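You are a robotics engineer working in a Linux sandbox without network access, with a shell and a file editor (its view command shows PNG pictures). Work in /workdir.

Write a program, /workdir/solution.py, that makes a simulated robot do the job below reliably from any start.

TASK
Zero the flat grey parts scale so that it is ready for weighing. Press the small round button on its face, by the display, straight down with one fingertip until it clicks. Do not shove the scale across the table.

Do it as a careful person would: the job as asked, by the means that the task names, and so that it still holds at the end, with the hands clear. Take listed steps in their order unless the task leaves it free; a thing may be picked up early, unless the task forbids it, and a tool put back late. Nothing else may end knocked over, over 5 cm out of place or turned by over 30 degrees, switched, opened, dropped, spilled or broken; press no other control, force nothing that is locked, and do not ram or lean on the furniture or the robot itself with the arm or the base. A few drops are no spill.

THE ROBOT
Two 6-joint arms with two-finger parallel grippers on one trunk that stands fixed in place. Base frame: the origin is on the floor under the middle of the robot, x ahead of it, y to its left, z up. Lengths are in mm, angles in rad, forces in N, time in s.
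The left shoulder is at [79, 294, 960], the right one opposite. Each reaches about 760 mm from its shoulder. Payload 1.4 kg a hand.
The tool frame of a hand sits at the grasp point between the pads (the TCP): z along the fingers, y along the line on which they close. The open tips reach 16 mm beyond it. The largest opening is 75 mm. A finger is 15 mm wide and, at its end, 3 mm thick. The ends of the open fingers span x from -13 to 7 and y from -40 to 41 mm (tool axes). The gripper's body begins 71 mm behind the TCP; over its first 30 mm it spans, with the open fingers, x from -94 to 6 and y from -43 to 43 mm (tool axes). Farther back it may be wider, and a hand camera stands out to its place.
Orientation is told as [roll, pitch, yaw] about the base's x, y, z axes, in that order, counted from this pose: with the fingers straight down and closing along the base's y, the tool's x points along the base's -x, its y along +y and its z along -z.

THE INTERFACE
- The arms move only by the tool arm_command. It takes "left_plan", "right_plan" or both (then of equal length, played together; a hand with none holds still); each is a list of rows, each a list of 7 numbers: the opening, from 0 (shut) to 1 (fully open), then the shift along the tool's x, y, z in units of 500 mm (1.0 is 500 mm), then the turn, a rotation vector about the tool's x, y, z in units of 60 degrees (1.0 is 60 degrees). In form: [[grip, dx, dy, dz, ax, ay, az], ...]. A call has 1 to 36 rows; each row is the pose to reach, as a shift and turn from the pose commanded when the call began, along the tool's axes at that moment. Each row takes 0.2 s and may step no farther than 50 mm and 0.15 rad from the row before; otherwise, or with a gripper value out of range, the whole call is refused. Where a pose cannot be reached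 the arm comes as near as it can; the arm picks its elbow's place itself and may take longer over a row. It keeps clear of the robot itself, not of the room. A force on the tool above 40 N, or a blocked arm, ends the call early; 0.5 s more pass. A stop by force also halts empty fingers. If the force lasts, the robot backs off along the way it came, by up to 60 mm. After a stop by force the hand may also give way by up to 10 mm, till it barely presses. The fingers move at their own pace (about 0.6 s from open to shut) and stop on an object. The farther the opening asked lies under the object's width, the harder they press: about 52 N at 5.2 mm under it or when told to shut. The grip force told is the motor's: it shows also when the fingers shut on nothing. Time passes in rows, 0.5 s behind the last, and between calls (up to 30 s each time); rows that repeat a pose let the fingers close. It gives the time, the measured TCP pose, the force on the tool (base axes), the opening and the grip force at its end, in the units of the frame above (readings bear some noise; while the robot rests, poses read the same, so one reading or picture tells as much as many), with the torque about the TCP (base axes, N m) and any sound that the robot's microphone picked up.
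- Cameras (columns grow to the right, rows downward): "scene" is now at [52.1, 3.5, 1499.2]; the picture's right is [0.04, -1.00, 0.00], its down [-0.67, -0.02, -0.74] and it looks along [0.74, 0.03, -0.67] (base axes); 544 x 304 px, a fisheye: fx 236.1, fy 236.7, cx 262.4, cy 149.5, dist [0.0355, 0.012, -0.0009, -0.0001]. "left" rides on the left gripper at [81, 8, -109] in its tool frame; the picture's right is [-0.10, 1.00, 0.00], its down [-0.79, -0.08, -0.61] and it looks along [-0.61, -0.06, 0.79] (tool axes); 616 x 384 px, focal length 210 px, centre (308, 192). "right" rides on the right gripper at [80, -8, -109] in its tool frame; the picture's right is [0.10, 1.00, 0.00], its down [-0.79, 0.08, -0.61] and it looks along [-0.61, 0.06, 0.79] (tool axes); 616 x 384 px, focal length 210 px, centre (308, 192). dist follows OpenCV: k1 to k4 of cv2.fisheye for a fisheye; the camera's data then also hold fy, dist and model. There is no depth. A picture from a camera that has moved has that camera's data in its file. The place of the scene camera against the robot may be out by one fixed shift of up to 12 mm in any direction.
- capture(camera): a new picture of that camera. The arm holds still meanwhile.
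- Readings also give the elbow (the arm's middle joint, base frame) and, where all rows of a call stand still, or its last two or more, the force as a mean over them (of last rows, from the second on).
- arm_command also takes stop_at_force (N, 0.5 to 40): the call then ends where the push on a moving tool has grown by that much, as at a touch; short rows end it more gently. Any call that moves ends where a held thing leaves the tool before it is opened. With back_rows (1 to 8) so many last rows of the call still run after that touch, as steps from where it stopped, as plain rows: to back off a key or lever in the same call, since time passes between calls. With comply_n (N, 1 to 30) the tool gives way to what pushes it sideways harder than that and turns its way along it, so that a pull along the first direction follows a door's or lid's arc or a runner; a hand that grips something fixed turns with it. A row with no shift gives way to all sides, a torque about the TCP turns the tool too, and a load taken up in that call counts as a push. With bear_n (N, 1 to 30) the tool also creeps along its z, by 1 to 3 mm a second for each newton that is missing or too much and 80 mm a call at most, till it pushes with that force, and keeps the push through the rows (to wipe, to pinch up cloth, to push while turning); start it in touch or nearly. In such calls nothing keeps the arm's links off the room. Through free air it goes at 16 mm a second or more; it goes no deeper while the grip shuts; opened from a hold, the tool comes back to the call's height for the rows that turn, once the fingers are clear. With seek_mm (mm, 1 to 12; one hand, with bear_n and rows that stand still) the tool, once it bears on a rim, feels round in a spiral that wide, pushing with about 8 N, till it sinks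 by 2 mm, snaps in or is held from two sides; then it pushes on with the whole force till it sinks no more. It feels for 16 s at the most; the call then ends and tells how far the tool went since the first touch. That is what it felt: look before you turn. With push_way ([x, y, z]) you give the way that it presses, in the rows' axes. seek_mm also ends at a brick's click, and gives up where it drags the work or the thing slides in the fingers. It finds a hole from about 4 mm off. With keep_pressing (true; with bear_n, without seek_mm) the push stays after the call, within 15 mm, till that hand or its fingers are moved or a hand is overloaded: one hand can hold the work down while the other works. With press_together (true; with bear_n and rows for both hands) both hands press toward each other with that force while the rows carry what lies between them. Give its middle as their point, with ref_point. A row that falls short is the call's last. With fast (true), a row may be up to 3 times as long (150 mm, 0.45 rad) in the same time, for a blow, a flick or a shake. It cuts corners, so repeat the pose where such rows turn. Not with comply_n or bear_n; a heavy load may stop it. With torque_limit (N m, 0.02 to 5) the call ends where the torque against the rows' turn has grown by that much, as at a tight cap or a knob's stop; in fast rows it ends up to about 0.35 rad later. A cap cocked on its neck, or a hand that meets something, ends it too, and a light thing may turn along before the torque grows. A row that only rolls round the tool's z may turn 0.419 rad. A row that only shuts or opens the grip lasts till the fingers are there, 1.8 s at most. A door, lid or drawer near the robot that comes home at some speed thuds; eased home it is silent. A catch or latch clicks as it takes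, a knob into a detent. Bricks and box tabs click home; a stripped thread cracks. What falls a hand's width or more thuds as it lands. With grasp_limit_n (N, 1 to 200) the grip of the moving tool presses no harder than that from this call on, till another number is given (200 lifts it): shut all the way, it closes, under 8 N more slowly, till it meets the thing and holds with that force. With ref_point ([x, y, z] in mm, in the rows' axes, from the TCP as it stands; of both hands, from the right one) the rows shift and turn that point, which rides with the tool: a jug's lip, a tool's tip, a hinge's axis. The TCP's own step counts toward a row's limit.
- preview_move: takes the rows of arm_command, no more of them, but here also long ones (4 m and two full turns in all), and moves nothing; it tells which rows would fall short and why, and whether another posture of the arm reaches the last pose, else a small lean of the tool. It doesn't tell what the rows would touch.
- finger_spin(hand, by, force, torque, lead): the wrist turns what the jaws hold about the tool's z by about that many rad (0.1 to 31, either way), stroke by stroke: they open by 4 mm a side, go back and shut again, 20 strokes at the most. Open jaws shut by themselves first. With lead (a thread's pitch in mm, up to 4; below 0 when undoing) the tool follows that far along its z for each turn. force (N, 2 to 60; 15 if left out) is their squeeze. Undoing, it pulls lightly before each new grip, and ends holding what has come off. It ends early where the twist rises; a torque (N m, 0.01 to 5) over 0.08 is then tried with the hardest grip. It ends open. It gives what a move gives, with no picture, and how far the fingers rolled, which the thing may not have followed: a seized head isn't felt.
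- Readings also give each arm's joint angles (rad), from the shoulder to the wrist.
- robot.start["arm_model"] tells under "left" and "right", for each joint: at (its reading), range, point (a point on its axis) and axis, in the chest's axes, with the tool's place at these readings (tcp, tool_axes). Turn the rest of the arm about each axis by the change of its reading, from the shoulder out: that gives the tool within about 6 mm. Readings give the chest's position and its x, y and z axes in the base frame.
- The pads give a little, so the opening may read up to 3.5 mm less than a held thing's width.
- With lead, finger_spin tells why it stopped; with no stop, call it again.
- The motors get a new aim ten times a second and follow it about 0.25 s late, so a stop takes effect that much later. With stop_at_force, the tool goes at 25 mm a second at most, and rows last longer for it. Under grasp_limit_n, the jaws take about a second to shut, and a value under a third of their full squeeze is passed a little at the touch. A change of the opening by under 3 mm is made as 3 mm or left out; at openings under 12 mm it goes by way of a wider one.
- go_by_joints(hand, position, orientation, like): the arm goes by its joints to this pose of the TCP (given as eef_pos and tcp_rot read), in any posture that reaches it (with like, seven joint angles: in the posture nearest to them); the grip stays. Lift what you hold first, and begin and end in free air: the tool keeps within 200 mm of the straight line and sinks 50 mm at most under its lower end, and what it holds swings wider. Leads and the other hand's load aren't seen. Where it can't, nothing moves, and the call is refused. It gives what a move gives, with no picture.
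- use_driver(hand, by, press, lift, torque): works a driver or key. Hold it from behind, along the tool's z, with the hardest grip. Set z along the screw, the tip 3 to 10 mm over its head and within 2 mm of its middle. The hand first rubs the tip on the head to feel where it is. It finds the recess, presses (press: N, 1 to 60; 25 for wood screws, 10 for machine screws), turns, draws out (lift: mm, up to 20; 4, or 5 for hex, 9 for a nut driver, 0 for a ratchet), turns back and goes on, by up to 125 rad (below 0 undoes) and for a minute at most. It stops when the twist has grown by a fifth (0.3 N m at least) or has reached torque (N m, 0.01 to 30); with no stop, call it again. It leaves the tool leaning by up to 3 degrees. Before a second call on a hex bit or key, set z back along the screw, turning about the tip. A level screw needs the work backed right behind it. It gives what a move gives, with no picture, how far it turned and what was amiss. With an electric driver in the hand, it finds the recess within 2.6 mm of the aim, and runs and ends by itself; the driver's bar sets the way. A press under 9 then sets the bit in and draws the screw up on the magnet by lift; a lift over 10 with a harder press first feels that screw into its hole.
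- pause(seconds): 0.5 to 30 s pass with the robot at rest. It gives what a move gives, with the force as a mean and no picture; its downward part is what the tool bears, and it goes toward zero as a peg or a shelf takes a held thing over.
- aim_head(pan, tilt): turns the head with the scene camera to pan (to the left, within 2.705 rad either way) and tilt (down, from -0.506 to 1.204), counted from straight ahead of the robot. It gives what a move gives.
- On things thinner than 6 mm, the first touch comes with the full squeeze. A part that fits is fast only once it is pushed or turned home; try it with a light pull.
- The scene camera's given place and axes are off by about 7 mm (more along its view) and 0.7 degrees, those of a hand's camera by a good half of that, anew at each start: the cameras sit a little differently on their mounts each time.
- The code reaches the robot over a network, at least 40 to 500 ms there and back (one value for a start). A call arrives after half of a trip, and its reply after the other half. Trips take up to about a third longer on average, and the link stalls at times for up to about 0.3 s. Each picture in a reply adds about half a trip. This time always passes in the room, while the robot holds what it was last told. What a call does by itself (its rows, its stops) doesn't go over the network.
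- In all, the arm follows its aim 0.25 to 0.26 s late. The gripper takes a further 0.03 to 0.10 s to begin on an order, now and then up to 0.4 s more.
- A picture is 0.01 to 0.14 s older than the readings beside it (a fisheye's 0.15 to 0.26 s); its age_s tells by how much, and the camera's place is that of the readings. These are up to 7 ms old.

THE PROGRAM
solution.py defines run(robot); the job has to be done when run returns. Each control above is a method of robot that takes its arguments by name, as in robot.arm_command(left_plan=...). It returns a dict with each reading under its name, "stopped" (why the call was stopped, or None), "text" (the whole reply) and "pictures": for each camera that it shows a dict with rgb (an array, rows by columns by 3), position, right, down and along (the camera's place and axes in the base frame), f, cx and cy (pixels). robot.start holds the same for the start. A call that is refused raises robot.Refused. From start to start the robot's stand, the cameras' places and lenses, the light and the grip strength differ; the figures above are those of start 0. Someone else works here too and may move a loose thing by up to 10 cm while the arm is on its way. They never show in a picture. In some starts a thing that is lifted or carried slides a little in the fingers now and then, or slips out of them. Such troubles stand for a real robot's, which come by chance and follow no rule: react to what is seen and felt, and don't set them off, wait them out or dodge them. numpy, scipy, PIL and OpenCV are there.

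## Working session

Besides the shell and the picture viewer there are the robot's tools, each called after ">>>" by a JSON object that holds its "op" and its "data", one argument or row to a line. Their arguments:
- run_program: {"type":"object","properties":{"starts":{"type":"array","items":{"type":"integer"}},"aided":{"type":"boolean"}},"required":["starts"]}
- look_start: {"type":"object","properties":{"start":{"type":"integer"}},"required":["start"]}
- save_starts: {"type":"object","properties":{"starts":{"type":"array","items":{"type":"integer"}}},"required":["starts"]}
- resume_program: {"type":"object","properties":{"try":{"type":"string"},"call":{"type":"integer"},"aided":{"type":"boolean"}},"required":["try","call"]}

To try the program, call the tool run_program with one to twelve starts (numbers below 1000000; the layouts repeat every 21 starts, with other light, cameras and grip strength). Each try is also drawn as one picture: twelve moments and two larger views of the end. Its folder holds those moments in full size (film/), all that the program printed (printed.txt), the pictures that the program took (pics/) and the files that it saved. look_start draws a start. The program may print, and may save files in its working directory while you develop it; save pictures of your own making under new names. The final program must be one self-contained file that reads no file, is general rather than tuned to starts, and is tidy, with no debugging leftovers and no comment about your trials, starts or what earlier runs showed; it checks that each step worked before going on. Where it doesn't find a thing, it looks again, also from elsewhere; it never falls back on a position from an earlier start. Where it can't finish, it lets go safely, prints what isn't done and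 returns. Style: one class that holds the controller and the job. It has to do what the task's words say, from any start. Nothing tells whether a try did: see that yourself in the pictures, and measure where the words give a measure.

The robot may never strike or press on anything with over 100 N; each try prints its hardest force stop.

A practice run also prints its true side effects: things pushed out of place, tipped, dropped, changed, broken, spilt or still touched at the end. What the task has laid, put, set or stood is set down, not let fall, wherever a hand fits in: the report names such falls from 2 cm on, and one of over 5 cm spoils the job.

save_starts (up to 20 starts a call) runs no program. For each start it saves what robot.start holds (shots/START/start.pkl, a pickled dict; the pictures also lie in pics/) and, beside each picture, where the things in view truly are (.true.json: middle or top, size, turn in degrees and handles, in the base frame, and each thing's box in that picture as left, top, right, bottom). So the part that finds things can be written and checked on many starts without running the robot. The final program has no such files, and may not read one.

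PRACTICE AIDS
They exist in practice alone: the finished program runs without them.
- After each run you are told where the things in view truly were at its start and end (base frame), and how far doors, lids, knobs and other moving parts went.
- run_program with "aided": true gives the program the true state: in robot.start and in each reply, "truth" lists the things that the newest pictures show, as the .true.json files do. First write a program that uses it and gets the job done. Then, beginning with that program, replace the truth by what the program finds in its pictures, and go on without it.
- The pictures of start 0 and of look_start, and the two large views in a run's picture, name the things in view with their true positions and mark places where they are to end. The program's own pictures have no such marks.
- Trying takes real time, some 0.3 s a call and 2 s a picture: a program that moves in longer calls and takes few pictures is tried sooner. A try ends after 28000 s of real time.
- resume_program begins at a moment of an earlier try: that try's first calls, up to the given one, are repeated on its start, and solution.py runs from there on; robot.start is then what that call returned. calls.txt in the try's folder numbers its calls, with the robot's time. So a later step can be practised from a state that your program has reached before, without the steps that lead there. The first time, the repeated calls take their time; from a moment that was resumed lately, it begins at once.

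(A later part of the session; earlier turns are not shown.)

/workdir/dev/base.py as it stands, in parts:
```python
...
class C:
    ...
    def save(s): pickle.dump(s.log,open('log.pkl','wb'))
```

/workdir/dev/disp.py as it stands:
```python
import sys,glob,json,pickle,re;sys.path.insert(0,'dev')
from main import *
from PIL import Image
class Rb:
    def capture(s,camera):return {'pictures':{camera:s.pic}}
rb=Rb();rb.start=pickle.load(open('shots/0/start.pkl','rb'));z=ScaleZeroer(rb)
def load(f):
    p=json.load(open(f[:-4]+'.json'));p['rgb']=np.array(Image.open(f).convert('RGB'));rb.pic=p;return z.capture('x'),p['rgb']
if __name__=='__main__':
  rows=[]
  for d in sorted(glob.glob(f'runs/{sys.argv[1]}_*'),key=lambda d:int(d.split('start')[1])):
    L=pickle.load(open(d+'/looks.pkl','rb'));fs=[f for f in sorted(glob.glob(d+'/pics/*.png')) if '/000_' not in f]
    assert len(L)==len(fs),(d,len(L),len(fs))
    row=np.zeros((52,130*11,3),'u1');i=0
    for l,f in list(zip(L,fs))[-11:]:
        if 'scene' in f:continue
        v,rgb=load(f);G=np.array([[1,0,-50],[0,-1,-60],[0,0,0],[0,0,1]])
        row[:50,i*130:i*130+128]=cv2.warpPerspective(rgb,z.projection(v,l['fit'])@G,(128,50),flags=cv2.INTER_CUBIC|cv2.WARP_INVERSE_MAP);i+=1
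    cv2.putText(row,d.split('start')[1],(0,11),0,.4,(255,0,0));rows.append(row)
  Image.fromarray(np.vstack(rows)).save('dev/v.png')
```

>>> {"op": "run_program", "data": {
  "starts": [10,3,9,11,17,24]
}}

```text
start 10: the program ran to its end; ended at 44 s after 22 calls; force stops 0; side effects: none; picture: runs/016_start10/film.png
truly, at the start (base frame, mm): parts scale tare button middle [689.0, -53.0, 780.0], slid to -0.0 (shut 0.0, open 2.0); parts scale middle [775.0, 1.0, 770.0], turned -90.0 degrees
truly, at the end (base frame, mm): parts scale middle [775.0, 1.0, 770.0], turned -90.0 degrees
truly, parts that move: parts scale tare button slides from 0 (shut) to 2 (open) mm: -0 at the start, -0 to 2 on the way, -0 at the end
The scale's button was pressed and clicked.
Both hands are clear.
right lean 42 elb 0.719 looks 8 head [0.59, 0.35] minq 0.54 click | [-0.4, 1.7, -3.0] | [-1.4, 0.4, 46.4]

start 3: the program ran to its end; ended at 46 s after 22 calls; force stops 0; side effects: none; picture: runs/016_start3/film.png
truly, at the start (base frame, mm): parts scale middle [800.0, 55.0, 776.0], turned -90.0 degrees
truly, at the end (base frame, mm): parts scale tare button middle [714.0, -1.0, 786.0], slid to -0.0 (shut 0.0, open 2.0); parts scale middle [800.0, 55.0, 776.0], turned -90.0 degrees
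truly, parts that move: parts scale tare button slides from 0 (shut) to 2 (open) mm: -0 at the start, -0 to 1.7 on the way, -0 at the end
The scale's button was pressed and clicked.
Both hands are clear.
left lean 56 elb 0.843 looks 8 head [0.59, 0.24] minq 0.56 click | [-2.4, 0.8, -1.6] | [-7.0, -0.0, 27.8]

start 9: the program ran to its end; ended at 45 s after 22 calls; force stops 0; side effects: none; picture: runs/016_start9/film.png
truly, at the start (base frame, mm): parts scale middle [783.0, 114.0, 770.0], turned -85.0 degrees
truly, at the end (base frame, mm): parts scale tare button middle [703.0, 51.0, 780.0], slid to -0.0 (shut 0.0, open 2.0); parts scale middle [783.0, 114.0, 770.0], turned -85.0 degrees
truly, parts that move: parts scale tare button slides from 0 (shut) to 2 (open) mm: -0 at the start, -0 to 2 on the way, -0 at the end
The scale's button was pressed and clicked.
Both hands are clear.
left lean 51 elb 0.887 looks 8 head [0.59, 0.36] minq 0.49 click | [-1.4, -1.0, -3.1] | [-5.2, -0.5, 32.3]

start 11: the program ran to its end; ended at 43 s after 22 calls; force stops 0; side effects: none; picture: runs/016_start11/film.png
truly, at the start (base frame, mm): parts scale tare button middle [689.0, -86.0, 779.0], slid to -0.0 (shut 0.0, open 2.0); parts scale middle [779.0, -38.0, 768.0], turned -95.0 degrees
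truly, at the end (base frame, mm): parts scale middle [779.0, -38.0, 768.0], turned -95.0 degrees
truly, parts that move: parts scale tare button slides from 0 (shut) to 2 (open) mm: -0 at the start, -0 to 2 on the way, -0 at the end
The scale's button was pressed and clicked.
Both hands are clear.
right lean 40 elb 0.829 looks 8 head [0.59, 0.24] minq 0.52 click | [-0.2, -0.1, -3.0] | [-6.0, -0.2, 31.1]

start 17: the program ran to its end; ended at 54 s after 22 calls; force stops 0; side effects: none; picture: runs/016_start17/film.png
truly, at the start (base frame, mm): parts scale middle [746.0, 116.0, 765.0], turned -87.0 degrees
truly, at the end (base frame, mm): parts scale tare button middle [663.0, 56.0, 775.0], slid to -0.0 (shut 0.0, open 2.0); parts scale middle [746.0, 116.0, 765.0], turned -87.0 degrees
truly, parts that move: parts scale tare button slides from 0 (shut) to 2 (open) mm: -0 at the start, -0 to 2 on the way, -0 at the end
The scale's button was pressed and clicked.
Both hands are clear.
left lean 43 elb 0.925 looks 8 head [0.56, 0.45] minq 0.55 click | [-2.5, -0.2, -2.9] | [-7.8, -1.1, 30.0]

start 24: the program ran to its end; ended at 47 s after 22 calls; force stops 0; side effects: none; picture: runs/016_start24/film.png
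truly, at the start (base frame, mm): parts scale tare button middle [714.0, -1.0, 782.0], slid to -0.0 (shut 0.0, open 2.0); parts scale middle [800.0, 55.0, 772.0], turned -90.0 degrees
truly, at the end (base frame, mm): parts scale tare button middle [714.0, -1.0, 782.0], slid to -0.0 (shut 0.0, open 2.0); parts scale middle [800.0, 55.0, 772.0], turned -90.0 degrees
truly, parts that move: parts scale tare button slides from 0 (shut) to 2 (open) mm: -0 at the start, -0 to 2 on the way, -0 at the end
The scale's button was pressed and clicked.
Both hands are clear.
right lean 59 elb 0.819 looks 8 head [0.6, 0.42] minq 0.5 click | [0.4, -0.2, -2.6] | [-6.9, -1.5, 22.1]
```

>>> {"op": "run_program", "data": {
  "starts": [105,1051,2102,3153,4204,5255,6306,7357,8408,9459,10510,11561]
}}

```text
start 105: the program ran to its end; ended at 50 s after 24 calls; force stops 0; side effects: none; picture: runs/017_start105/film.png
truly, at the start (base frame, mm): parts scale tare button middle [707.0, 16.0, 781.0], slid to -0.0 (shut 0.0, open 2.0); parts scale middle [790.0, 75.0, 771.0], turned -87.0 degrees
truly, at the end (base frame, mm): parts scale tare button middle [707.0, 16.0, 781.0], slid to -0.0 (shut 0.0, open 2.0); parts scale middle [790.0, 75.0, 771.0], turned -87.0 degrees
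truly, parts that move: parts scale tare button slides from 0 (shut) to 2 (open) mm: -0 at the start, -0 to 2 on the way, -0 at the end
The scale's button was pressed and clicked.
Both hands are clear.
left lean 52 elb 0.876 looks 9 head [0.59, 0.44] minq 0.57 click | [-1.3, -0.4, -2.7] | [-4.7, -0.1, 31.1]

start 1051: the program ran to its end; ended at 45 s after 22 calls; force stops 0; side effects: none; picture: runs/017_start1051/film.png
truly, at the start (base frame, mm): parts scale tare button middle [670.0, -93.0, 784.0], slid to -0.0 (shut 0.0, open 2.0); parts scale middle [760.0, -45.0, 773.0], turned -94.0 degrees
truly, at the end (base frame, mm): parts scale middle [760.0, -45.0, 773.0], turned -94.0 degrees
truly, parts that move: parts scale tare button slides from 0 (shut) to 2 (open) mm: -0 at the start, -0 to 2 on the way, -0 at the end
The scale's button was pressed and clicked.
Both hands are clear.
right lean 43 elb 0.918 looks 8 head [0.59, 0.3] minq 0.51 click | [-2.2, -0.4, -2.9] | [-4.7, -1.2, 31.7]

start 2102: the program ran to its end; ended at 46 s after 22 calls; force stops 0; side effects: none; picture: runs/017_start2102/film.png
truly, at the start (base frame, mm): parts scale middle [775.0, 31.0, 772.0], turned -92.0 degrees
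truly, at the end (base frame, mm): parts scale middle [775.0, 31.0, 772.0], turned -92.0 degrees
truly, parts that move: parts scale tare button slides from 0 (shut) to 2 (open) mm: -0 at the start, -0 to 2 on the way, -0 at the end
The scale's button was pressed and clicked.
Both hands are clear.
right lean 49 elb 0.843 looks 8 head [0.58, 0.32] minq 0.5 click | [-0.2, -1.2, -3.5] | [-4.9, -1.6, 29.2]

start 3153: the program ran to its end; ended at 50 s after 24 calls; force stops 0; side effects: none; picture: runs/017_start3153/film.png
truly, at the start (base frame, mm): parts scale tare button middle [714.0, -1.0, 773.0], slid to -0.0 (shut 0.0, open 2.0); parts scale middle [800.0, 55.0, 763.0], turned -90.0 degrees
truly, at the end (base frame, mm): parts scale tare button middle [714.0, -1.0, 773.0], slid to -0.0 (shut 0.0, open 2.0); parts scale middle [800.0, 55.0, 763.0], turned -90.0 degrees
truly, parts that move: parts scale tare button slides from 0 (shut) to 2 (open) mm: -0 at the start, -0 to 2 on the way, -0 at the end
The scale's button was pressed and clicked.
Both hands are clear.
left lean 57 elb 0.846 looks 9 head [0.61, 0.32] minq 0.56 click | [-2.1, -1.7, -1.9] | [-4.3, -2.0, 34.4]

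start 4204: the program ran to its end; ended at 51 s after 22 calls; force stops 0; side effects: none; picture: runs/017_start4204/film.png
truly, at the start (base frame, mm): parts scale tare button middle [654.0, -55.0, 784.0], slid to -0.0 (shut 0.0, open 2.0); parts scale middle [741.0, -1.0, 774.0], turned -90.0 degrees
truly, at the end (base frame, mm): parts scale middle [741.0, -1.0, 774.0], turned -90.0 degrees
truly, parts that move: parts scale tare button slides from 0 (shut) to 2 (open) mm: -0 at the start, -0 to 2 on the way, -0 at the end
The scale's button was pressed and clicked.
Both hands are clear.
right lean 43 elb 0.946 looks 8 head [0.6, 0.27] minq 0.48 click | [-2.3, -0.9, -3.0] | [-6.7, -0.7, 31.1]

start 5255: the program ran to its end; ended at 49 s after 22 calls; force stops 0; side effects: none; picture: runs/017_start5255/film.png
truly, at the start (base frame, mm): parts scale middle [769.0, 88.0, 774.0], turned -88.0 degrees
truly, at the end (base frame, mm): parts scale tare button middle [685.0, 30.0, 784.0], slid to -0.0 (shut 0.0, open 2.0); parts scale middle [769.0, 88.0, 774.0], turned -88.0 degrees
truly, parts that move: parts scale tare button slides from 0 (shut) to 2 (open) mm: -0 at the start, -0 to 1.5 on the way, -0 at the end
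The scale's button was pressed and clicked.
Both hands are clear.
left lean 52 elb 0.883 looks 8 head [0.58, 0.28] minq 0.56 click | [-1.8, -0.4, -1.5] | [-4.6, -0.7, 28.4]

start 6306: the program ran to its end; ended at 52 s after 22 calls; force stops 0; side effects: none; picture: runs/017_start6306/film.png
truly, at the start (base frame, mm): parts scale tare button middle [696.0, -73.0, 785.0], slid to -0.0 (shut 0.0, open 2.0); parts scale middle [786.0, -26.0, 775.0], turned -95.0 degrees
truly, at the end (base frame, mm): parts scale middle [786.0, -26.0, 775.0], turned -95.0 degrees
truly, parts that move: parts scale tare button slides from 0 (shut) to 2 (open) mm: -0 at the start, -0 to 2 on the way, -0 at the end
The scale's button was pressed and clicked.
Both hands are clear.
right lean 44 elb 0.86 looks 8 head [0.59, 0.25] minq 0.5 click | [-1.3, 1.3, -2.1] | [-5.3, -0.6, 30.1]

start 7357: the program ran to its end; ended at 44 s after 22 calls; force stops 0; side effects: none; picture: runs/017_start7357/film.png
truly, at the start (base frame, mm): parts scale tare button middle [675.0, -96.0, 775.0], slid to -0.0 (shut 0.0, open 2.0); parts scale middle [765.0, -47.0, 765.0], turned -94.0 degrees
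truly, at the end (base frame, mm): parts scale middle [765.0, -47.0, 765.0], turned -94.0 degrees
truly, parts that move: parts scale tare button slides from 0 (shut) to 2 (open) mm: -0 at the start, -0 to 2 on the way, -0 at the end
The scale's button was pressed and clicked.
Both hands are clear.
right lean 38 elb 0.892 looks 8 head [0.59, 0.23] minq 0.4 click | [-1.4, -0.5, -3.9] | [-4.5, -1.8, 32.3]

start 8408: the program ran to its end; ended at 44 s after 22 calls; force stops 0; side effects: none; picture: runs/017_start8408/film.png
truly, at the start (base frame, mm): parts scale tare button middle [660.0, -76.0, 769.0], slid to -0.0 (shut 0.0, open 2.0); parts scale middle [749.0, -27.0, 759.0], turned -94.0 degrees
truly, at the end (base frame, mm): parts scale middle [749.0, -27.0, 759.0], turned -94.0 degrees
truly, parts that move: parts scale tare button slides from 0 (shut) to 2 (open) mm: -0 at the start, -0 to 2 on the way, -0 at the end
The scale's button was pressed and clicked.
Both hands are clear.
right lean 41 elb 0.894 looks 8 head [0.6, 0.36] minq 0.55 click | [-4.1, -0.7, -3.4] | [-5.9, -3.1, 30.7]

start 9459: the program ran to its end; ended at 48 s after 22 calls; force stops 0; side effects: none; picture: runs/017_start9459/film.png
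truly, at the start (base frame, mm): parts scale middle [783.0, 114.0, 761.0], turned -85.0 degrees
truly, at the end (base frame, mm): parts scale tare button middle [703.0, 51.0, 771.0], slid to -0.0 (shut 0.0, open 2.0); parts scale middle [783.0, 114.0, 761.0], turned -85.0 degrees
truly, parts that move: parts scale tare button slides from 0 (shut) to 2 (open) mm: -0 at the start, -0 to 2 on the way, -0 at the end
The scale's button was pressed and clicked.
Both hands are clear.
left lean 50 elb 0.867 looks 8 head [0.6, 0.26] minq 0.45 click | [-2.9, 2.1, 0.9] | [-6.2, 0.1, 26.4]

start 10510: the program ran to its end; ended at 44 s after 22 calls; force stops 0; side effects: none; picture: runs/017_start10510/film.png
truly, at the start (base frame, mm): parts scale tare button middle [689.0, -53.0, 776.0], slid to -0.0 (shut 0.0, open 2.0); parts scale middle [775.0, 1.0, 766.0], turned -90.0 degrees
truly, at the end (base frame, mm): parts scale middle [775.0, 1.0, 766.0], turned -90.0 degrees
truly, parts that move: parts scale tare button slides from 0 (shut) to 2 (open) mm: -0 at the start, -0 to 2 on the way, -0 at the end
The scale's button was pressed and clicked.
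Both hands are clear.
right lean 42 elb 0.768 looks 8 head [0.57, 0.39] minq 0.56 click | [0.2, -2.5, -3.7] | [-5.6, -4.1, 34.6]

start 11561: the program ran to its end; ended at 56 s after 22 calls; force stops 0; side effects: none; picture: runs/017_start11561/film.png
truly, at the start (base frame, mm): parts scale tare button middle [689.0, -86.0, 786.0], slid to -0.0 (shut 0.0, open 2.0); parts scale middle [779.0, -38.0, 776.0], turned -95.0 degrees
truly, at the end (base frame, mm): parts scale middle [779.0, -38.0, 776.0], turned -95.0 degrees
truly, parts that move: parts scale tare button slides from 0 (shut) to 2 (open) mm: -0 at the start, -0 to 2 on the way, -0 at the end
The scale's button was pressed and clicked.
Both hands are clear.
right lean 40 elb 0.805 looks 8 head [0.61, 0.33] minq 0.51 click | [1.5, 1.4, -2.8] | [-6.0, 2.8, 31.9]
```

>>> {"op": "run_program", "data": {
  "starts": [12612,13663,14714,15765,16816,17867,18918,19969,21020,777777,345678,912345]
}}

```text
start 12612: the program ran to its end; ended at 48 s after 22 calls; force stops 0; side effects: none; picture: runs/018_start12612/film.png
truly, at the start (base frame, mm): parts scale middle [774.0, 83.0, 775.0], turned -85.0 degrees
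truly, at the end (base frame, mm): parts scale tare button middle [694.0, 21.0, 785.0], slid to -0.0 (shut 0.0, open 2.0); parts scale middle [774.0, 83.0, 775.0], turned -85.0 degrees
truly, parts that move: parts scale tare button slides from 0 (shut) to 2 (open) mm: -0 at the start, -0 to 2 on the way, -0 at the end
The scale's button was pressed and clicked.
Both hands are clear.
left lean 52 elb 0.848 looks 8 head [0.58, 0.29] minq 0.56 click | [-1.8, -0.6, -2.7] | [-6.9, -0.5, 30.4]

start 13663: the program ran to its end; ended at 45 s after 22 calls; force stops 0; side effects: none; picture: runs/018_start13663/film.png
truly, at the start (base frame, mm): parts scale tare button middle [664.0, 2.0, 783.0], slid to -0.0 (shut 0.0, open 2.0); parts scale middle [751.0, 55.0, 773.0], turned -91.0 degrees
truly, at the end (base frame, mm): parts scale middle [751.0, 55.0, 773.0], turned -91.0 degrees
truly, parts that move: parts scale tare button slides from 0 (shut) to 2 (open) mm: -0 at the start, -0 to 1.9 on the way, -0 at the end
The scale's button was pressed and clicked.
Both hands are clear.
right lean 51 elb 0.859 looks 8 head [0.54, 0.29] minq 0.48 click | [-0.9, -1.8, -2.3] | [-5.0, -0.6, 29.9]

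start 14714: the program ran to its end; ended at 48 s after 22 calls; force stops 0; side effects: none; picture: runs/018_start14714/film.png
truly, at the start (base frame, mm): parts scale middle [758.0, 1.0, 760.0], turned -93.0 degrees
truly, at the end (base frame, mm): parts scale middle [758.0, 1.0, 760.0], turned -93.0 degrees
truly, parts that move: parts scale tare button slides from 0 (shut) to 2 (open) mm: -0 at the start, -0 to 2 on the way, -0 at the end
The scale's button was pressed and clicked.
Both hands are clear.
right lean 42 elb 0.874 looks 8 head [0.59, 0.28] minq 0.53 click | [0.1, -0.7, -2.9] | [-5.9, -1.4, 30.9]

start 15765: the program ran to its end; ended at 46 s after 22 calls; force stops 0; side effects: none; picture: runs/018_start15765/film.png
truly, at the start (base frame, mm): parts scale middle [771.0, -6.0, 776.0], turned -94.0 degrees
truly, at the end (base frame, mm): parts scale middle [771.0, -6.0, 776.0], turned -94.0 degrees
truly, parts that move: parts scale tare button slides from 0 (shut) to 2 (open) mm: -0 at the start, -0 to 2 on the way, -0 at the end
The scale's button was pressed and clicked.
Both hands are clear.
right lean 45 elb 0.862 looks 8 head [0.61, 0.35] minq 0.52 click | [-1.9, -1.2, -3.2] | [-5.9, -2.0, 29.9]

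start 16816: the program ran to its end; ended at 58 s after 22 calls; force stops 0; side effects: none; picture: runs/018_start16816/film.png
truly, at the start (base frame, mm): parts scale tare button middle [649.0, 48.0, 770.0], slid to -0.0 (shut 0.0, open 2.0); parts scale middle [729.0, 111.0, 760.0], turned -84.0 degrees
truly, at the end (base frame, mm): parts scale tare button middle [649.0, 48.0, 770.0], slid to -0.0 (shut 0.0, open 2.0); parts scale middle [729.0, 111.0, 760.0], turned -84.0 degrees
truly, parts that move: parts scale tare button slides from 0 (shut) to 2 (open) mm: -0 at the start, -0 to 2 on the way, -0 at the end
The scale's button was pressed and clicked.
Both hands are clear.
left lean 37 elb 0.869 looks 8 head [0.59, 0.27] minq 0.58 click | [-4.0, -0.4, -2.1] | [-7.3, -0.7, 33.4]

start 17867: the program ran to its end; ended at 58 s after 24 calls; force stops 0; side effects: none; picture: runs/018_start17867/film.png
truly, at the start (base frame, mm): parts scale middle [746.0, 116.0, 765.0], turned -87.0 degrees
truly, at the end (base frame, mm): parts scale tare button middle [663.0, 56.0, 775.0], slid to -0.0 (shut 0.0, open 2.0); parts scale middle [746.0, 116.0, 765.0], turned -87.0 degrees
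truly, parts that move: parts scale tare button slides from 0 (shut) to 2 (open) mm: -0 at the start, -0 to 2 on the way, -0 at the end
The scale's button was pressed and clicked.
Both hands are clear.
left lean 42 elb 0.918 looks 9 head [0.58, 0.23] minq 0.54 click | [-3.0, -1.7, -1.5] | [-6.5, -1.0, 30.2]

start 18918: the program ran to its end; ended at 46 s after 22 calls; force stops 0; side effects: none; picture: runs/018_start18918/film.png
truly, at the start (base frame, mm): parts scale middle [759.0, 128.0, 773.0], turned -85.0 degrees
truly, at the end (base frame, mm): parts scale tare button middle [678.0, 66.0, 783.0], slid to -0.0 (shut 0.0, open 2.0); parts scale middle [759.0, 128.0, 773.0], turned -85.0 degrees
truly, parts that move: parts scale tare button slides from 0 (shut) to 2 (open) mm: -0 at the start, -0 to 2 on the way, -0 at the end
The scale's button was pressed and clicked.
Both hands are clear.
left lean 40 elb 0.88 looks 8 head [0.59, 0.13] minq 0.57 click | [-1.7, -0.5, -1.7] | [-3.6, -1.5, 35.0]

start 19969: the program ran to its end; ended at 46 s after 22 calls; force stops 0; side effects: none; picture: runs/018_start19969/film.png
truly, at the start (base frame, mm): parts scale tare button middle [664.0, -20.0, 779.0], slid to -0.0 (shut 0.0, open 2.0); parts scale middle [751.0, 32.0, 769.0], turned -92.0 degrees
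truly, at the end (base frame, mm): parts scale tare button middle [664.0, -20.0, 779.0], slid to -0.0 (shut 0.0, open 2.0); parts scale middle [751.0, 32.0, 769.0], turned -92.0 degrees
truly, parts that move: parts scale tare button slides from 0 (shut) to 2 (open) mm: -0 at the start, -0 to 2 on the way, -0 at the end
The scale's button was pressed and clicked.
Both hands are clear.
right lean 43 elb 0.941 looks 8 head [0.6, 0.3] minq 0.46 click | [-1.8, -0.4, -2.9] | [-6.0, -1.5, 27.6]

start 21020: the program ran to its end; ended at 50 s after 24 calls; force stops 0; side effects: none; picture: runs/018_start21020/film.png
truly, at the start (base frame, mm): parts scale tare button middle [677.0, 26.0, 788.0], slid to -0.0 (shut 0.0, open 2.0); parts scale middle [761.0, 84.0, 778.0], turned -88.0 degrees
truly, at the end (base frame, mm): parts scale tare button middle [677.0, 26.0, 788.0], slid to -0.0 (shut 0.0, open 2.0); parts scale middle [761.0, 84.0, 778.0], turned -88.0 degrees
truly, parts that move: parts scale tare button slides from 0 (shut) to 2 (open) mm: -0 at the start, -0 to 2 on the way, -0 at the end
The scale's button was pressed and clicked.
Both hands are clear.
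left lean 44 elb 0.862 looks 9 head [0.56, 0.22] minq 0.56 click | [-1.2, -0.5, -1.9] | [-5.2, -1.3, 37.3]

start 777777: the program ran to its end; ended at 48 s after 22 calls; force stops 0; side effects: none; picture: runs/018_start777777/film.png
truly, at the start (base frame, mm): parts scale middle [790.0, 75.0, 768.0], turned -87.0 degrees
truly, at the end (base frame, mm): parts scale tare button middle [707.0, 16.0, 778.0], slid to -0.0 (shut 0.0, open 2.0); parts scale middle [790.0, 75.0, 768.0], turned -87.0 degrees
truly, parts that move: parts scale tare button slides from 0 (shut) to 2 (open) mm: -0 at the start, -0 to 2 on the way, -0 at the end
The scale's button was pressed and clicked.
Both hands are clear.
left lean 55 elb 0.901 looks 8 head [0.61, 0.34] minq 0.54 click | [0.2, 0.0, -1.4] | [-6.6, -1.3, 27.1]

start 345678: the program ran to its end; ended at 47 s after 22 calls; force stops 0; side effects: none; picture: runs/018_start345678/film.png
truly, at the start (base frame, mm): parts scale tare button middle [678.0, 66.0, 771.0], slid to -0.0 (shut 0.0, open 2.0); parts scale middle [759.0, 128.0, 761.0], turned -85.0 degrees
truly, at the end (base frame, mm): parts scale tare button middle [678.0, 66.0, 771.0], slid to -0.0 (shut 0.0, open 2.0); parts scale middle [759.0, 128.0, 761.0], turned -85.0 degrees
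truly, parts that move: parts scale tare button slides from 0 (shut) to 2 (open) mm: -0 at the start, -0 to 2 on the way, -0 at the end
The scale's button was pressed and clicked.
Both hands are clear.
left lean 40 elb 0.913 looks 8 head [0.55, 0.19] minq 0.57 click | [-4.7, -0.2, -2.5] | [-6.0, -1.0, 29.9]

start 912345: the program ran to its end; ended at 52 s after 22 calls; force stops 0; side effects: none; picture: runs/018_start912345/film.png
truly, at the start (base frame, mm): parts scale middle [790.0, 75.0, 763.0], turned -87.0 degrees
truly, at the end (base frame, mm): parts scale tare button middle [707.0, 16.0, 773.0], slid to -0.0 (shut 0.0, open 2.0); parts scale middle [790.0, 75.0, 763.0], turned -87.0 degrees
truly, parts that move: parts scale tare button slides from 0 (shut) to 2 (open) mm: -0 at the start, -0 to 2 on the way, -0 at the end
The scale's button was pressed and clicked.
Both hands are clear.
left lean 53 elb 0.864 looks 8 head [0.59, 0.2] minq 0.54 click | [-1.7, -0.3, -2.6] | [-7.8, -2.1, 24.4]
```

```bash
cd /workdir && cut -c1-190 runs/017_start9459/dbg.txt; for d in runs/01[678]_*; do echo $d $(grep gap $d/dbg.txt | sed 's/.*tip //' | tr -s ' ' | tr '\n' ' '); done; python3 dev/disp.py '01[78]'; python3 -c "
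from PIL import Image
import glob
fs=sorted(glob.glob('runs/017_start9459/pics/0*_left.png'))
fs=[fs[-3],fs[-2],sorted(glob.glob('runs/017_start7357/pics/0*_right.png'))[1]]
im=Image.new('RGB',(1232,384*2))
for i,f in enumerate(fs): im.paste(Image.open(f),((i%2)*616,(i//2)*384))
im.paste(Image.open(sorted(glob.glob('runs/018_start18918/pics/0*_scene.png'))[1]).crop((160,90,314,186)).resize((616,384),Image.BICUBIC),(616,384))
im.save('dev/v2.png');print(fs)"; grep gap runs/017_start7357/dbg.txt
```

```text
right 2.6 err [ 2.4  1.3 -1.4] F [2.4, 1.3, 0.5] elbow 1.773 35.0   
left 4.5 err [ 0.2  0.  -2. ] F [1.9, -1.2, 0.2] elbow 1.789 35.0   
head [686.   63.8 785.2] [-84.5] [60. 26. 12. 39.]
left 14.7 err [-2.6 -1.7  7.9] F [-6.4, 2.4, -0.7] elbow 1.14 35.0   
    gap [-74.8  42.8 146.9] b [705.   38.8 770.5] t [705.   50.  776.1] w [-83.4  -1.5  -0.2  -1.1] q [63. 57. 79. 66.] tip [-6.4 -3.4  9. ]
left 18.5 err [ 1.   2.6 -0.2] F [-6.4, 3.4, 1.0] elbow 0.969 35.0   
    gap [-19.9  19.3  81.8] b [701.7  33.7 767.5] t [702.1  43.7 774.1] w [-83.4  -1.1   0.4  -1.1] q [65. 64. 81. 69.] tip [-6.4 -3.4  9. ]
left 21.9 err [ 1.2 -1.1  2.5] F [-8.1, 4.9, 1.1] elbow 0.81 35.0   
    gap [ 2.7  0.5 52.6] b [701.1  33.8 766.3] t [700.9  43.2 774. ] w [-83.4  -0.4   0.4  -1.1] q [65. 62. 82. 68.] tip [-6.4 -3.4  9. ]
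left 25.3 err [ 2.6 -2.6  3.2] F [-4.9, 1.3, 1.2] elbow 0.84 35.0   
    gap [ 1.8 -0.4 22.7] b [700.7  33.6 766.3] t [700.7  42.8 774. ] w [-83.3  -0.4   0.4  -1.1] q [60. 62. 80. 66.] tip [-6.4 -3.4  9. ]
left 27.3 err [ 3.6 -3.4  6.7] F [0.9, -0.8, 2.5] elbow 0.867 35.0   
    gap [ 1.3 -0.4 13.6] b [700.9  33.7 766.2] t [700.8  42.7 773.9] w [-83.4  -0.4   0.4  -1.1] q [59. 64. 79. 65.] tip [-6.4 -3.4  9. ]
PRESS
left 33.1 err [14.5 -7.  29.3] F [-0.8, -0.4, 5.2] elbow 0.909 34.6  click 
    gap [-2.9  2.1  0.9] b [700.9  31.1 763.2] t [702.   39.2 769.1] w [-83.1  -0.6   0.6  -1.1] q [54. 22. 48. 45.] tip [-5.5 -3.   7.1]
left 35.8 err [19.3 -8.5 38.8] F [-0.9, -0.2, 5.4] elbow 0.922 34.6   
left 38.3 err [ -1.1  -0.5 -20.3] F [2.7, -0.9, -1.3] elbow 0.883 35.0   
    gap [-6.2  0.1 26.4] b [701.   34.3 767.6] t [701.6  43.3 774.6] w [-83.4  -0.5   0.5  -1.1] q [63. 62. 84. 68.] tip [-6.3 -3.3  8.5]
left 41.8 err [  2.7  -3.2 -14.4] F [5.7, -3.7, -0.3] elbow 1.037 35.0   
left 47.5 err [ 0.1 -1.9  6. ] F [3.1, -1.2, 1.1] elbow 1.763 35.0   
runs/016_start10 [ 0.9 -1.1 -8.8] [ 0.8 -1.2 -8.4] [ 0.8 -1.2 -8.4] [ 0.7 -1.1 -8.5] [ 0.6 -1.1 -8.6] [ 1.4 -1. -9.8] [ 0.6 -1.1 -8.6]
runs/016_start11 [ 4.2 1.9 -5.2] [ 4.1 1.9 -5.3] [ 4.1 1.9 -5.3] [ 4.1 1.9 -5.3] [ 4.1 1.9 -5.3] [ 4.5 2. -5.9] [ 4.1 1.9 -5.3]
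runs/016_start17 [-0.8 -3.2 -3.1] [-0.8 -3.2 -3.1] [-0.8 -3.2 -3.1] [-0.9 -3.2 -3.5] [-0.9 -3.2 -3.5] [-0.9 -3.2 -3.5] [-0.9 -3.2 -3.5]
runs/016_start24 [0. 0. 0.] [ 5.6 -3.3 -2.7] [ 5.8 -3.2 -3.1] [ 5.5 -3.3 -2.8] [ 5.8 -3.3 -3.6] [ 6.1 -3.2 -4.3] [ 5.8 -3.3 -3.6]
runs/016_start3 [ 0. -0. 0.] [ 0.6 1. -1. ] [ 1. 1.2 -1.7] [ 1. 1.2 -1.7] [ 1. 1.2 -1.7] [ 1.5 1.4 -2.7] [ 1. 1.2 -1.7]
runs/016_start9 [ 0. -0. 0.] [-4.4 4.4 -2. ] [-4.6 4.3 -1.6] [-4.7 4.3 -1.6] [-4.7 4.3 -1.6] [-4.7 4.3 -1.6] [-4.7 4.3 -1.6]
runs/017_start105 [-0. -0. 0.] [-0. -0. 0.] [-5.8 3.4 0.6] [-5.8 3.4 0.6] [-5.9 3.4 0.6] [-5.9 3.4 0.6] [-6. 3.4 0.6] [-6. 3.4 0.6]
runs/017_start1051 [ 4.1 -0.5 -3.8] [ 4.2 -0.4 -3.7] [ 4.2 -0.4 -3.7] [ 4.2 -0.4 -3.7] [ 4.2 -0.4 -3.7] [ 4.2 -0.4 -3.7] [ 4.2 -0.4 -3.7]
runs/017_start10510 [-1.1 0.2 -3.8] [-1.2 0.2 -3.4] [-1.1 0.2 -3.8] [-1.1 0.2 -3.8] [-1.1 0.2 -3.8] [-1.1 0.2 -3.8] [-1.1 0.2 -3.8]
runs/017_start11561 [ 0.6 4.7 -1.9] [ 0.6 4.7 -1.9] [ 0.6 4.7 -1.9] [ 0.6 4.7 -1.9] [ 0.6 4.7 -1.9] [ 0.6 4.7 -1.8] [ 0.6 4.7 -1.8]
runs/017_start2102 [-0. -0. 0.] [-1.2 -4.4 -0.4] [-1.2 -4.4 -0.4] [-1.2 -4.4 -0.4] [-1.2 -4.4 -0.4] [-1.2 -4.4 -0.4] [-1.2 -4.4 -0.4]
runs/017_start3153 [-0. -0. 0.] [-0. -0. 0.] [ 1. 3.9 -3.2] [ 1.4 4. -3.9] [ 1.2 3.9 -3.5] [ 1.4 4. -3.9] [ 1.4 4. -3.9] [ 1.4 4. -3.9]
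runs/017_start4204 [ 5.6 -0.3 -5.7] [ 5.8 -0.3 -6.1] [ 5.7 -0.3 -6.1] [ 5.7 -0.3 -6.1] [ 5.7 -0.3 -6.1] [ 5.7 -0.3 -6.1] [ 5.7 -0.3 -6.1]
runs/017_start5255 [-0. 0. 0.] [-2.5 1.6 -3.7] [-2.5 1.6 -3.8] [-2.5 1.6 -3.8] [-2.5 1.6 -3.8] [-1.9 1.8 -4.7] [-2.5 1.6 -3.8]
runs/017_start6306 [-2.1 3.8 -1.7] [-1.8 3.8 -1.9] [-1.8 3.8 -1.9] [-1.8 3.8 -2. ] [-1.8 3.8 -2. ] [-1.1 3.9 -3.2] [-1.8 3.8 -1.9]
runs/017_start7357 [-6.1 -0.9 -3.2] [-6.1 -0.9 -3.2] [-6.1 -0.9 -3.2] [-6.1 -0.9 -3.2] [-6.1 -0.9 -3.2] [-6.3 -1. -2.8] [-6.3 -1. -2.8]
runs/017_start8408 [ 2.8 -1.9 -8.7] [ 2.8 -1.9 -8.7] [ 2.8 -1.9 -8.7] [ 2.8 -1.9 -8.7] [ 2.8 -1.9 -8.7] [ 3.4 -1.8 -9.6] [ 2.8 -1.9 -8.7]
runs/017_start9459 [-6.4 -3.4 9. ] [-6.4 -3.4 9. ] [-6.4 -3.4 9. ] [-6.4 -3.4 9. ] [-6.4 -3.4 9. ] [-5.5 -3. 7.1] [-6.3 -3.3 8.5]
runs/018_start12612 [-0. -0. 0.] [-4.4 0.5 -3.4] [-5. 0.3 -2.3] [-5.1 0.2 -2.2] [-4.8 0.3 -2.6] [-4.8 0.3 -3.1] [-5.1 0.2 -2.7]
runs/018_start13663 [ 11.5 0.2 -13.3] [ 4.8 1. -10.4] [ 4.7 1.1 -10. ] [ 4.6 1.1 -10.1] [ 4.6 1.1 -10.1] [ 5. 1.1 -10.7] [ 4.6 1.1 -10.1]
runs/018_start14714 [-0. 0. 0.] [-6.6 -0.8 5. ] [-6.6 -0.9 4.4] [-6.5 -0.9 4.5] [-6.5 -0.9 4.5] [-6.5 -0.9 4.5] [-6.5 -0.9 4.5]
runs/018_start15765 [-0. -0. 0.] [-5.2 -1.1 -1.3] [-5.2 -1.1 -1.3] [-5.2 -1.1 -1.3] [-5.3 -1.1 -1.3] [-5.1 -1.2 -1.8] [-5.1 -1.2 -1.8]
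runs/018_start16816 [-3.9 1.1 8.8] [-3.9 1.1 8.8] [-3.9 1.1 8.8] [-3.9 1.1 8.8] [-3.9 1.1 8.8] [-3.7 1.1 8.3] [-3.7 1.1 8.3]
runs/018_start17867 [ 0.6 4.6 -0.8] [ 0.8 4.5 -1.1] [ 0.8 4.5 -1.1] [ 0.9 4.5 -1.1] [ 0.8 4.5 -1.1] [ 1. 4.6 -1.5] [ 1.4 4.7 -2.2] [ 1. 4.6 -1.5]
runs/018_start18918 [-10.7 -0.3 9.1] [-10.7 -0.3 9.1] [-10.6 -0.4 8.6] [-10.6 -0.4 8.6] [-10.6 -0.4 8.6] [-10.6 -0.4 8.6] [-10.6 -0.4 8.6]
runs/018_start19969 [-4.4 0.3 -1.5] [-4.4 0.3 -1.5] [-4.4 0.3 -1.5] [-4.4 0.3 -1.5] [-4.4 0.3 -1.5] [-4.4 0.3 -1.5] [-4.4 0.3 -1.5]
runs/018_start21020 [ 0. -0. -0.] [-0.8 1.2 1.3] [-0.5 1.3 0.9] [-0.6 1.3 1. ] [-0.6 1.3 1. ] [-0.6 1.3 1. ] [-0.4 1.4 0.6] [-0.6 1.3 1. ]
runs/018_start345678 [ 2.3 -0.4 -1.7] [ 2.3 -0.4 -1.7] [ 2.3 -0.4 -1.7] [ 2.3 -0.4 -1.7] [ 2.3 -0.4 -1.7] [ 2.8 -0.2 -2.7] [ 2.2 -0.4 -1.7]
runs/018_start777777 [ 0. 0. -0.] [ 2.4 -2. -5.7] [ 2.4 -2. -5.7] [ 2.3 -2. -5.7] [ 2.1 -2.1 -5.2] [ 2.1 -2.1 -5.2] [ 2.1 -2.1 -5.2]
runs/018_start912345 [-0. -0. 0.] [-0.7 4.6 -2.5] [-1.1 4.6 -1.6] [-1.3 4.5 -1.2] [-1.3 4.5 -1.2] [-0.7 4.7 -2.2] [-1.3 4.5 -1.2]
['runs/017_start9459/pics/019_left.png', 'runs/017_start9459/pics/022_left.png', 'runs/017_start7357/pics/009_right.png']
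    gap [-64.5  49.2 143. ] b [ 675.5 -103.8  786.3] t [676.1 -91.9 781.7] w [-94.6  -2.8   0.4  -0.1] q [61.  8. 59. 47.] tip [-6.1 -0.9 -3.2]
    gap [-20.9  17.1  81.8] b [ 676.6 -107.7  786. ] t [677.8 -96.1 782.2] w [-94.7  -2.8   0.6  -0. ] q [61. 23. 68. 53.] tip [-6.1 -0.9 -3.2]
    gap [ 3.   0.4 50.7] b [ 677.  -108.4  786.2] t [678.2 -96.7 782.6] w [-94.6  -2.8   0.7  -0.1] q [54. 28. 70. 52.] tip [-6.1 -0.9 -3.2]
    gap [ 1.4  0.3 24.1] b [ 676.7 -109.2  786.4] t [678.1 -97.1 782.6] w [-94.6  -2.9   0.5  -0. ] q [50. 36. 66. 50.] tip [-6.1 -0.9 -3.2]
    gap [0.6 0.5 9.5] b [ 676.5 -109.3  786.7] t [677.7 -97.  782.6] w [-94.6  -3.    0.4  -0.1] q [47. 44. 61. 50.] tip [-6.1 -0.9 -3.2]
    gap [-1.4 -0.5 -3.9] b [ 675.6 -108.8  785.9] t [676.4 -97.1 782.5] w [-94.6  -2.5   0.3  -0.1] q [42. 36. 42. 40.] tip [-6.3 -1.  -2.8]
    gap [-4.5 -1.8 32.3] b [ 676.9 -108.6  787.5] t [678.  -96.3 783.8] w [-94.7  -2.9   0.6  -0. ] q [52. 32. 62. 50.] tip [-6.3 -1.  -2.8]
```

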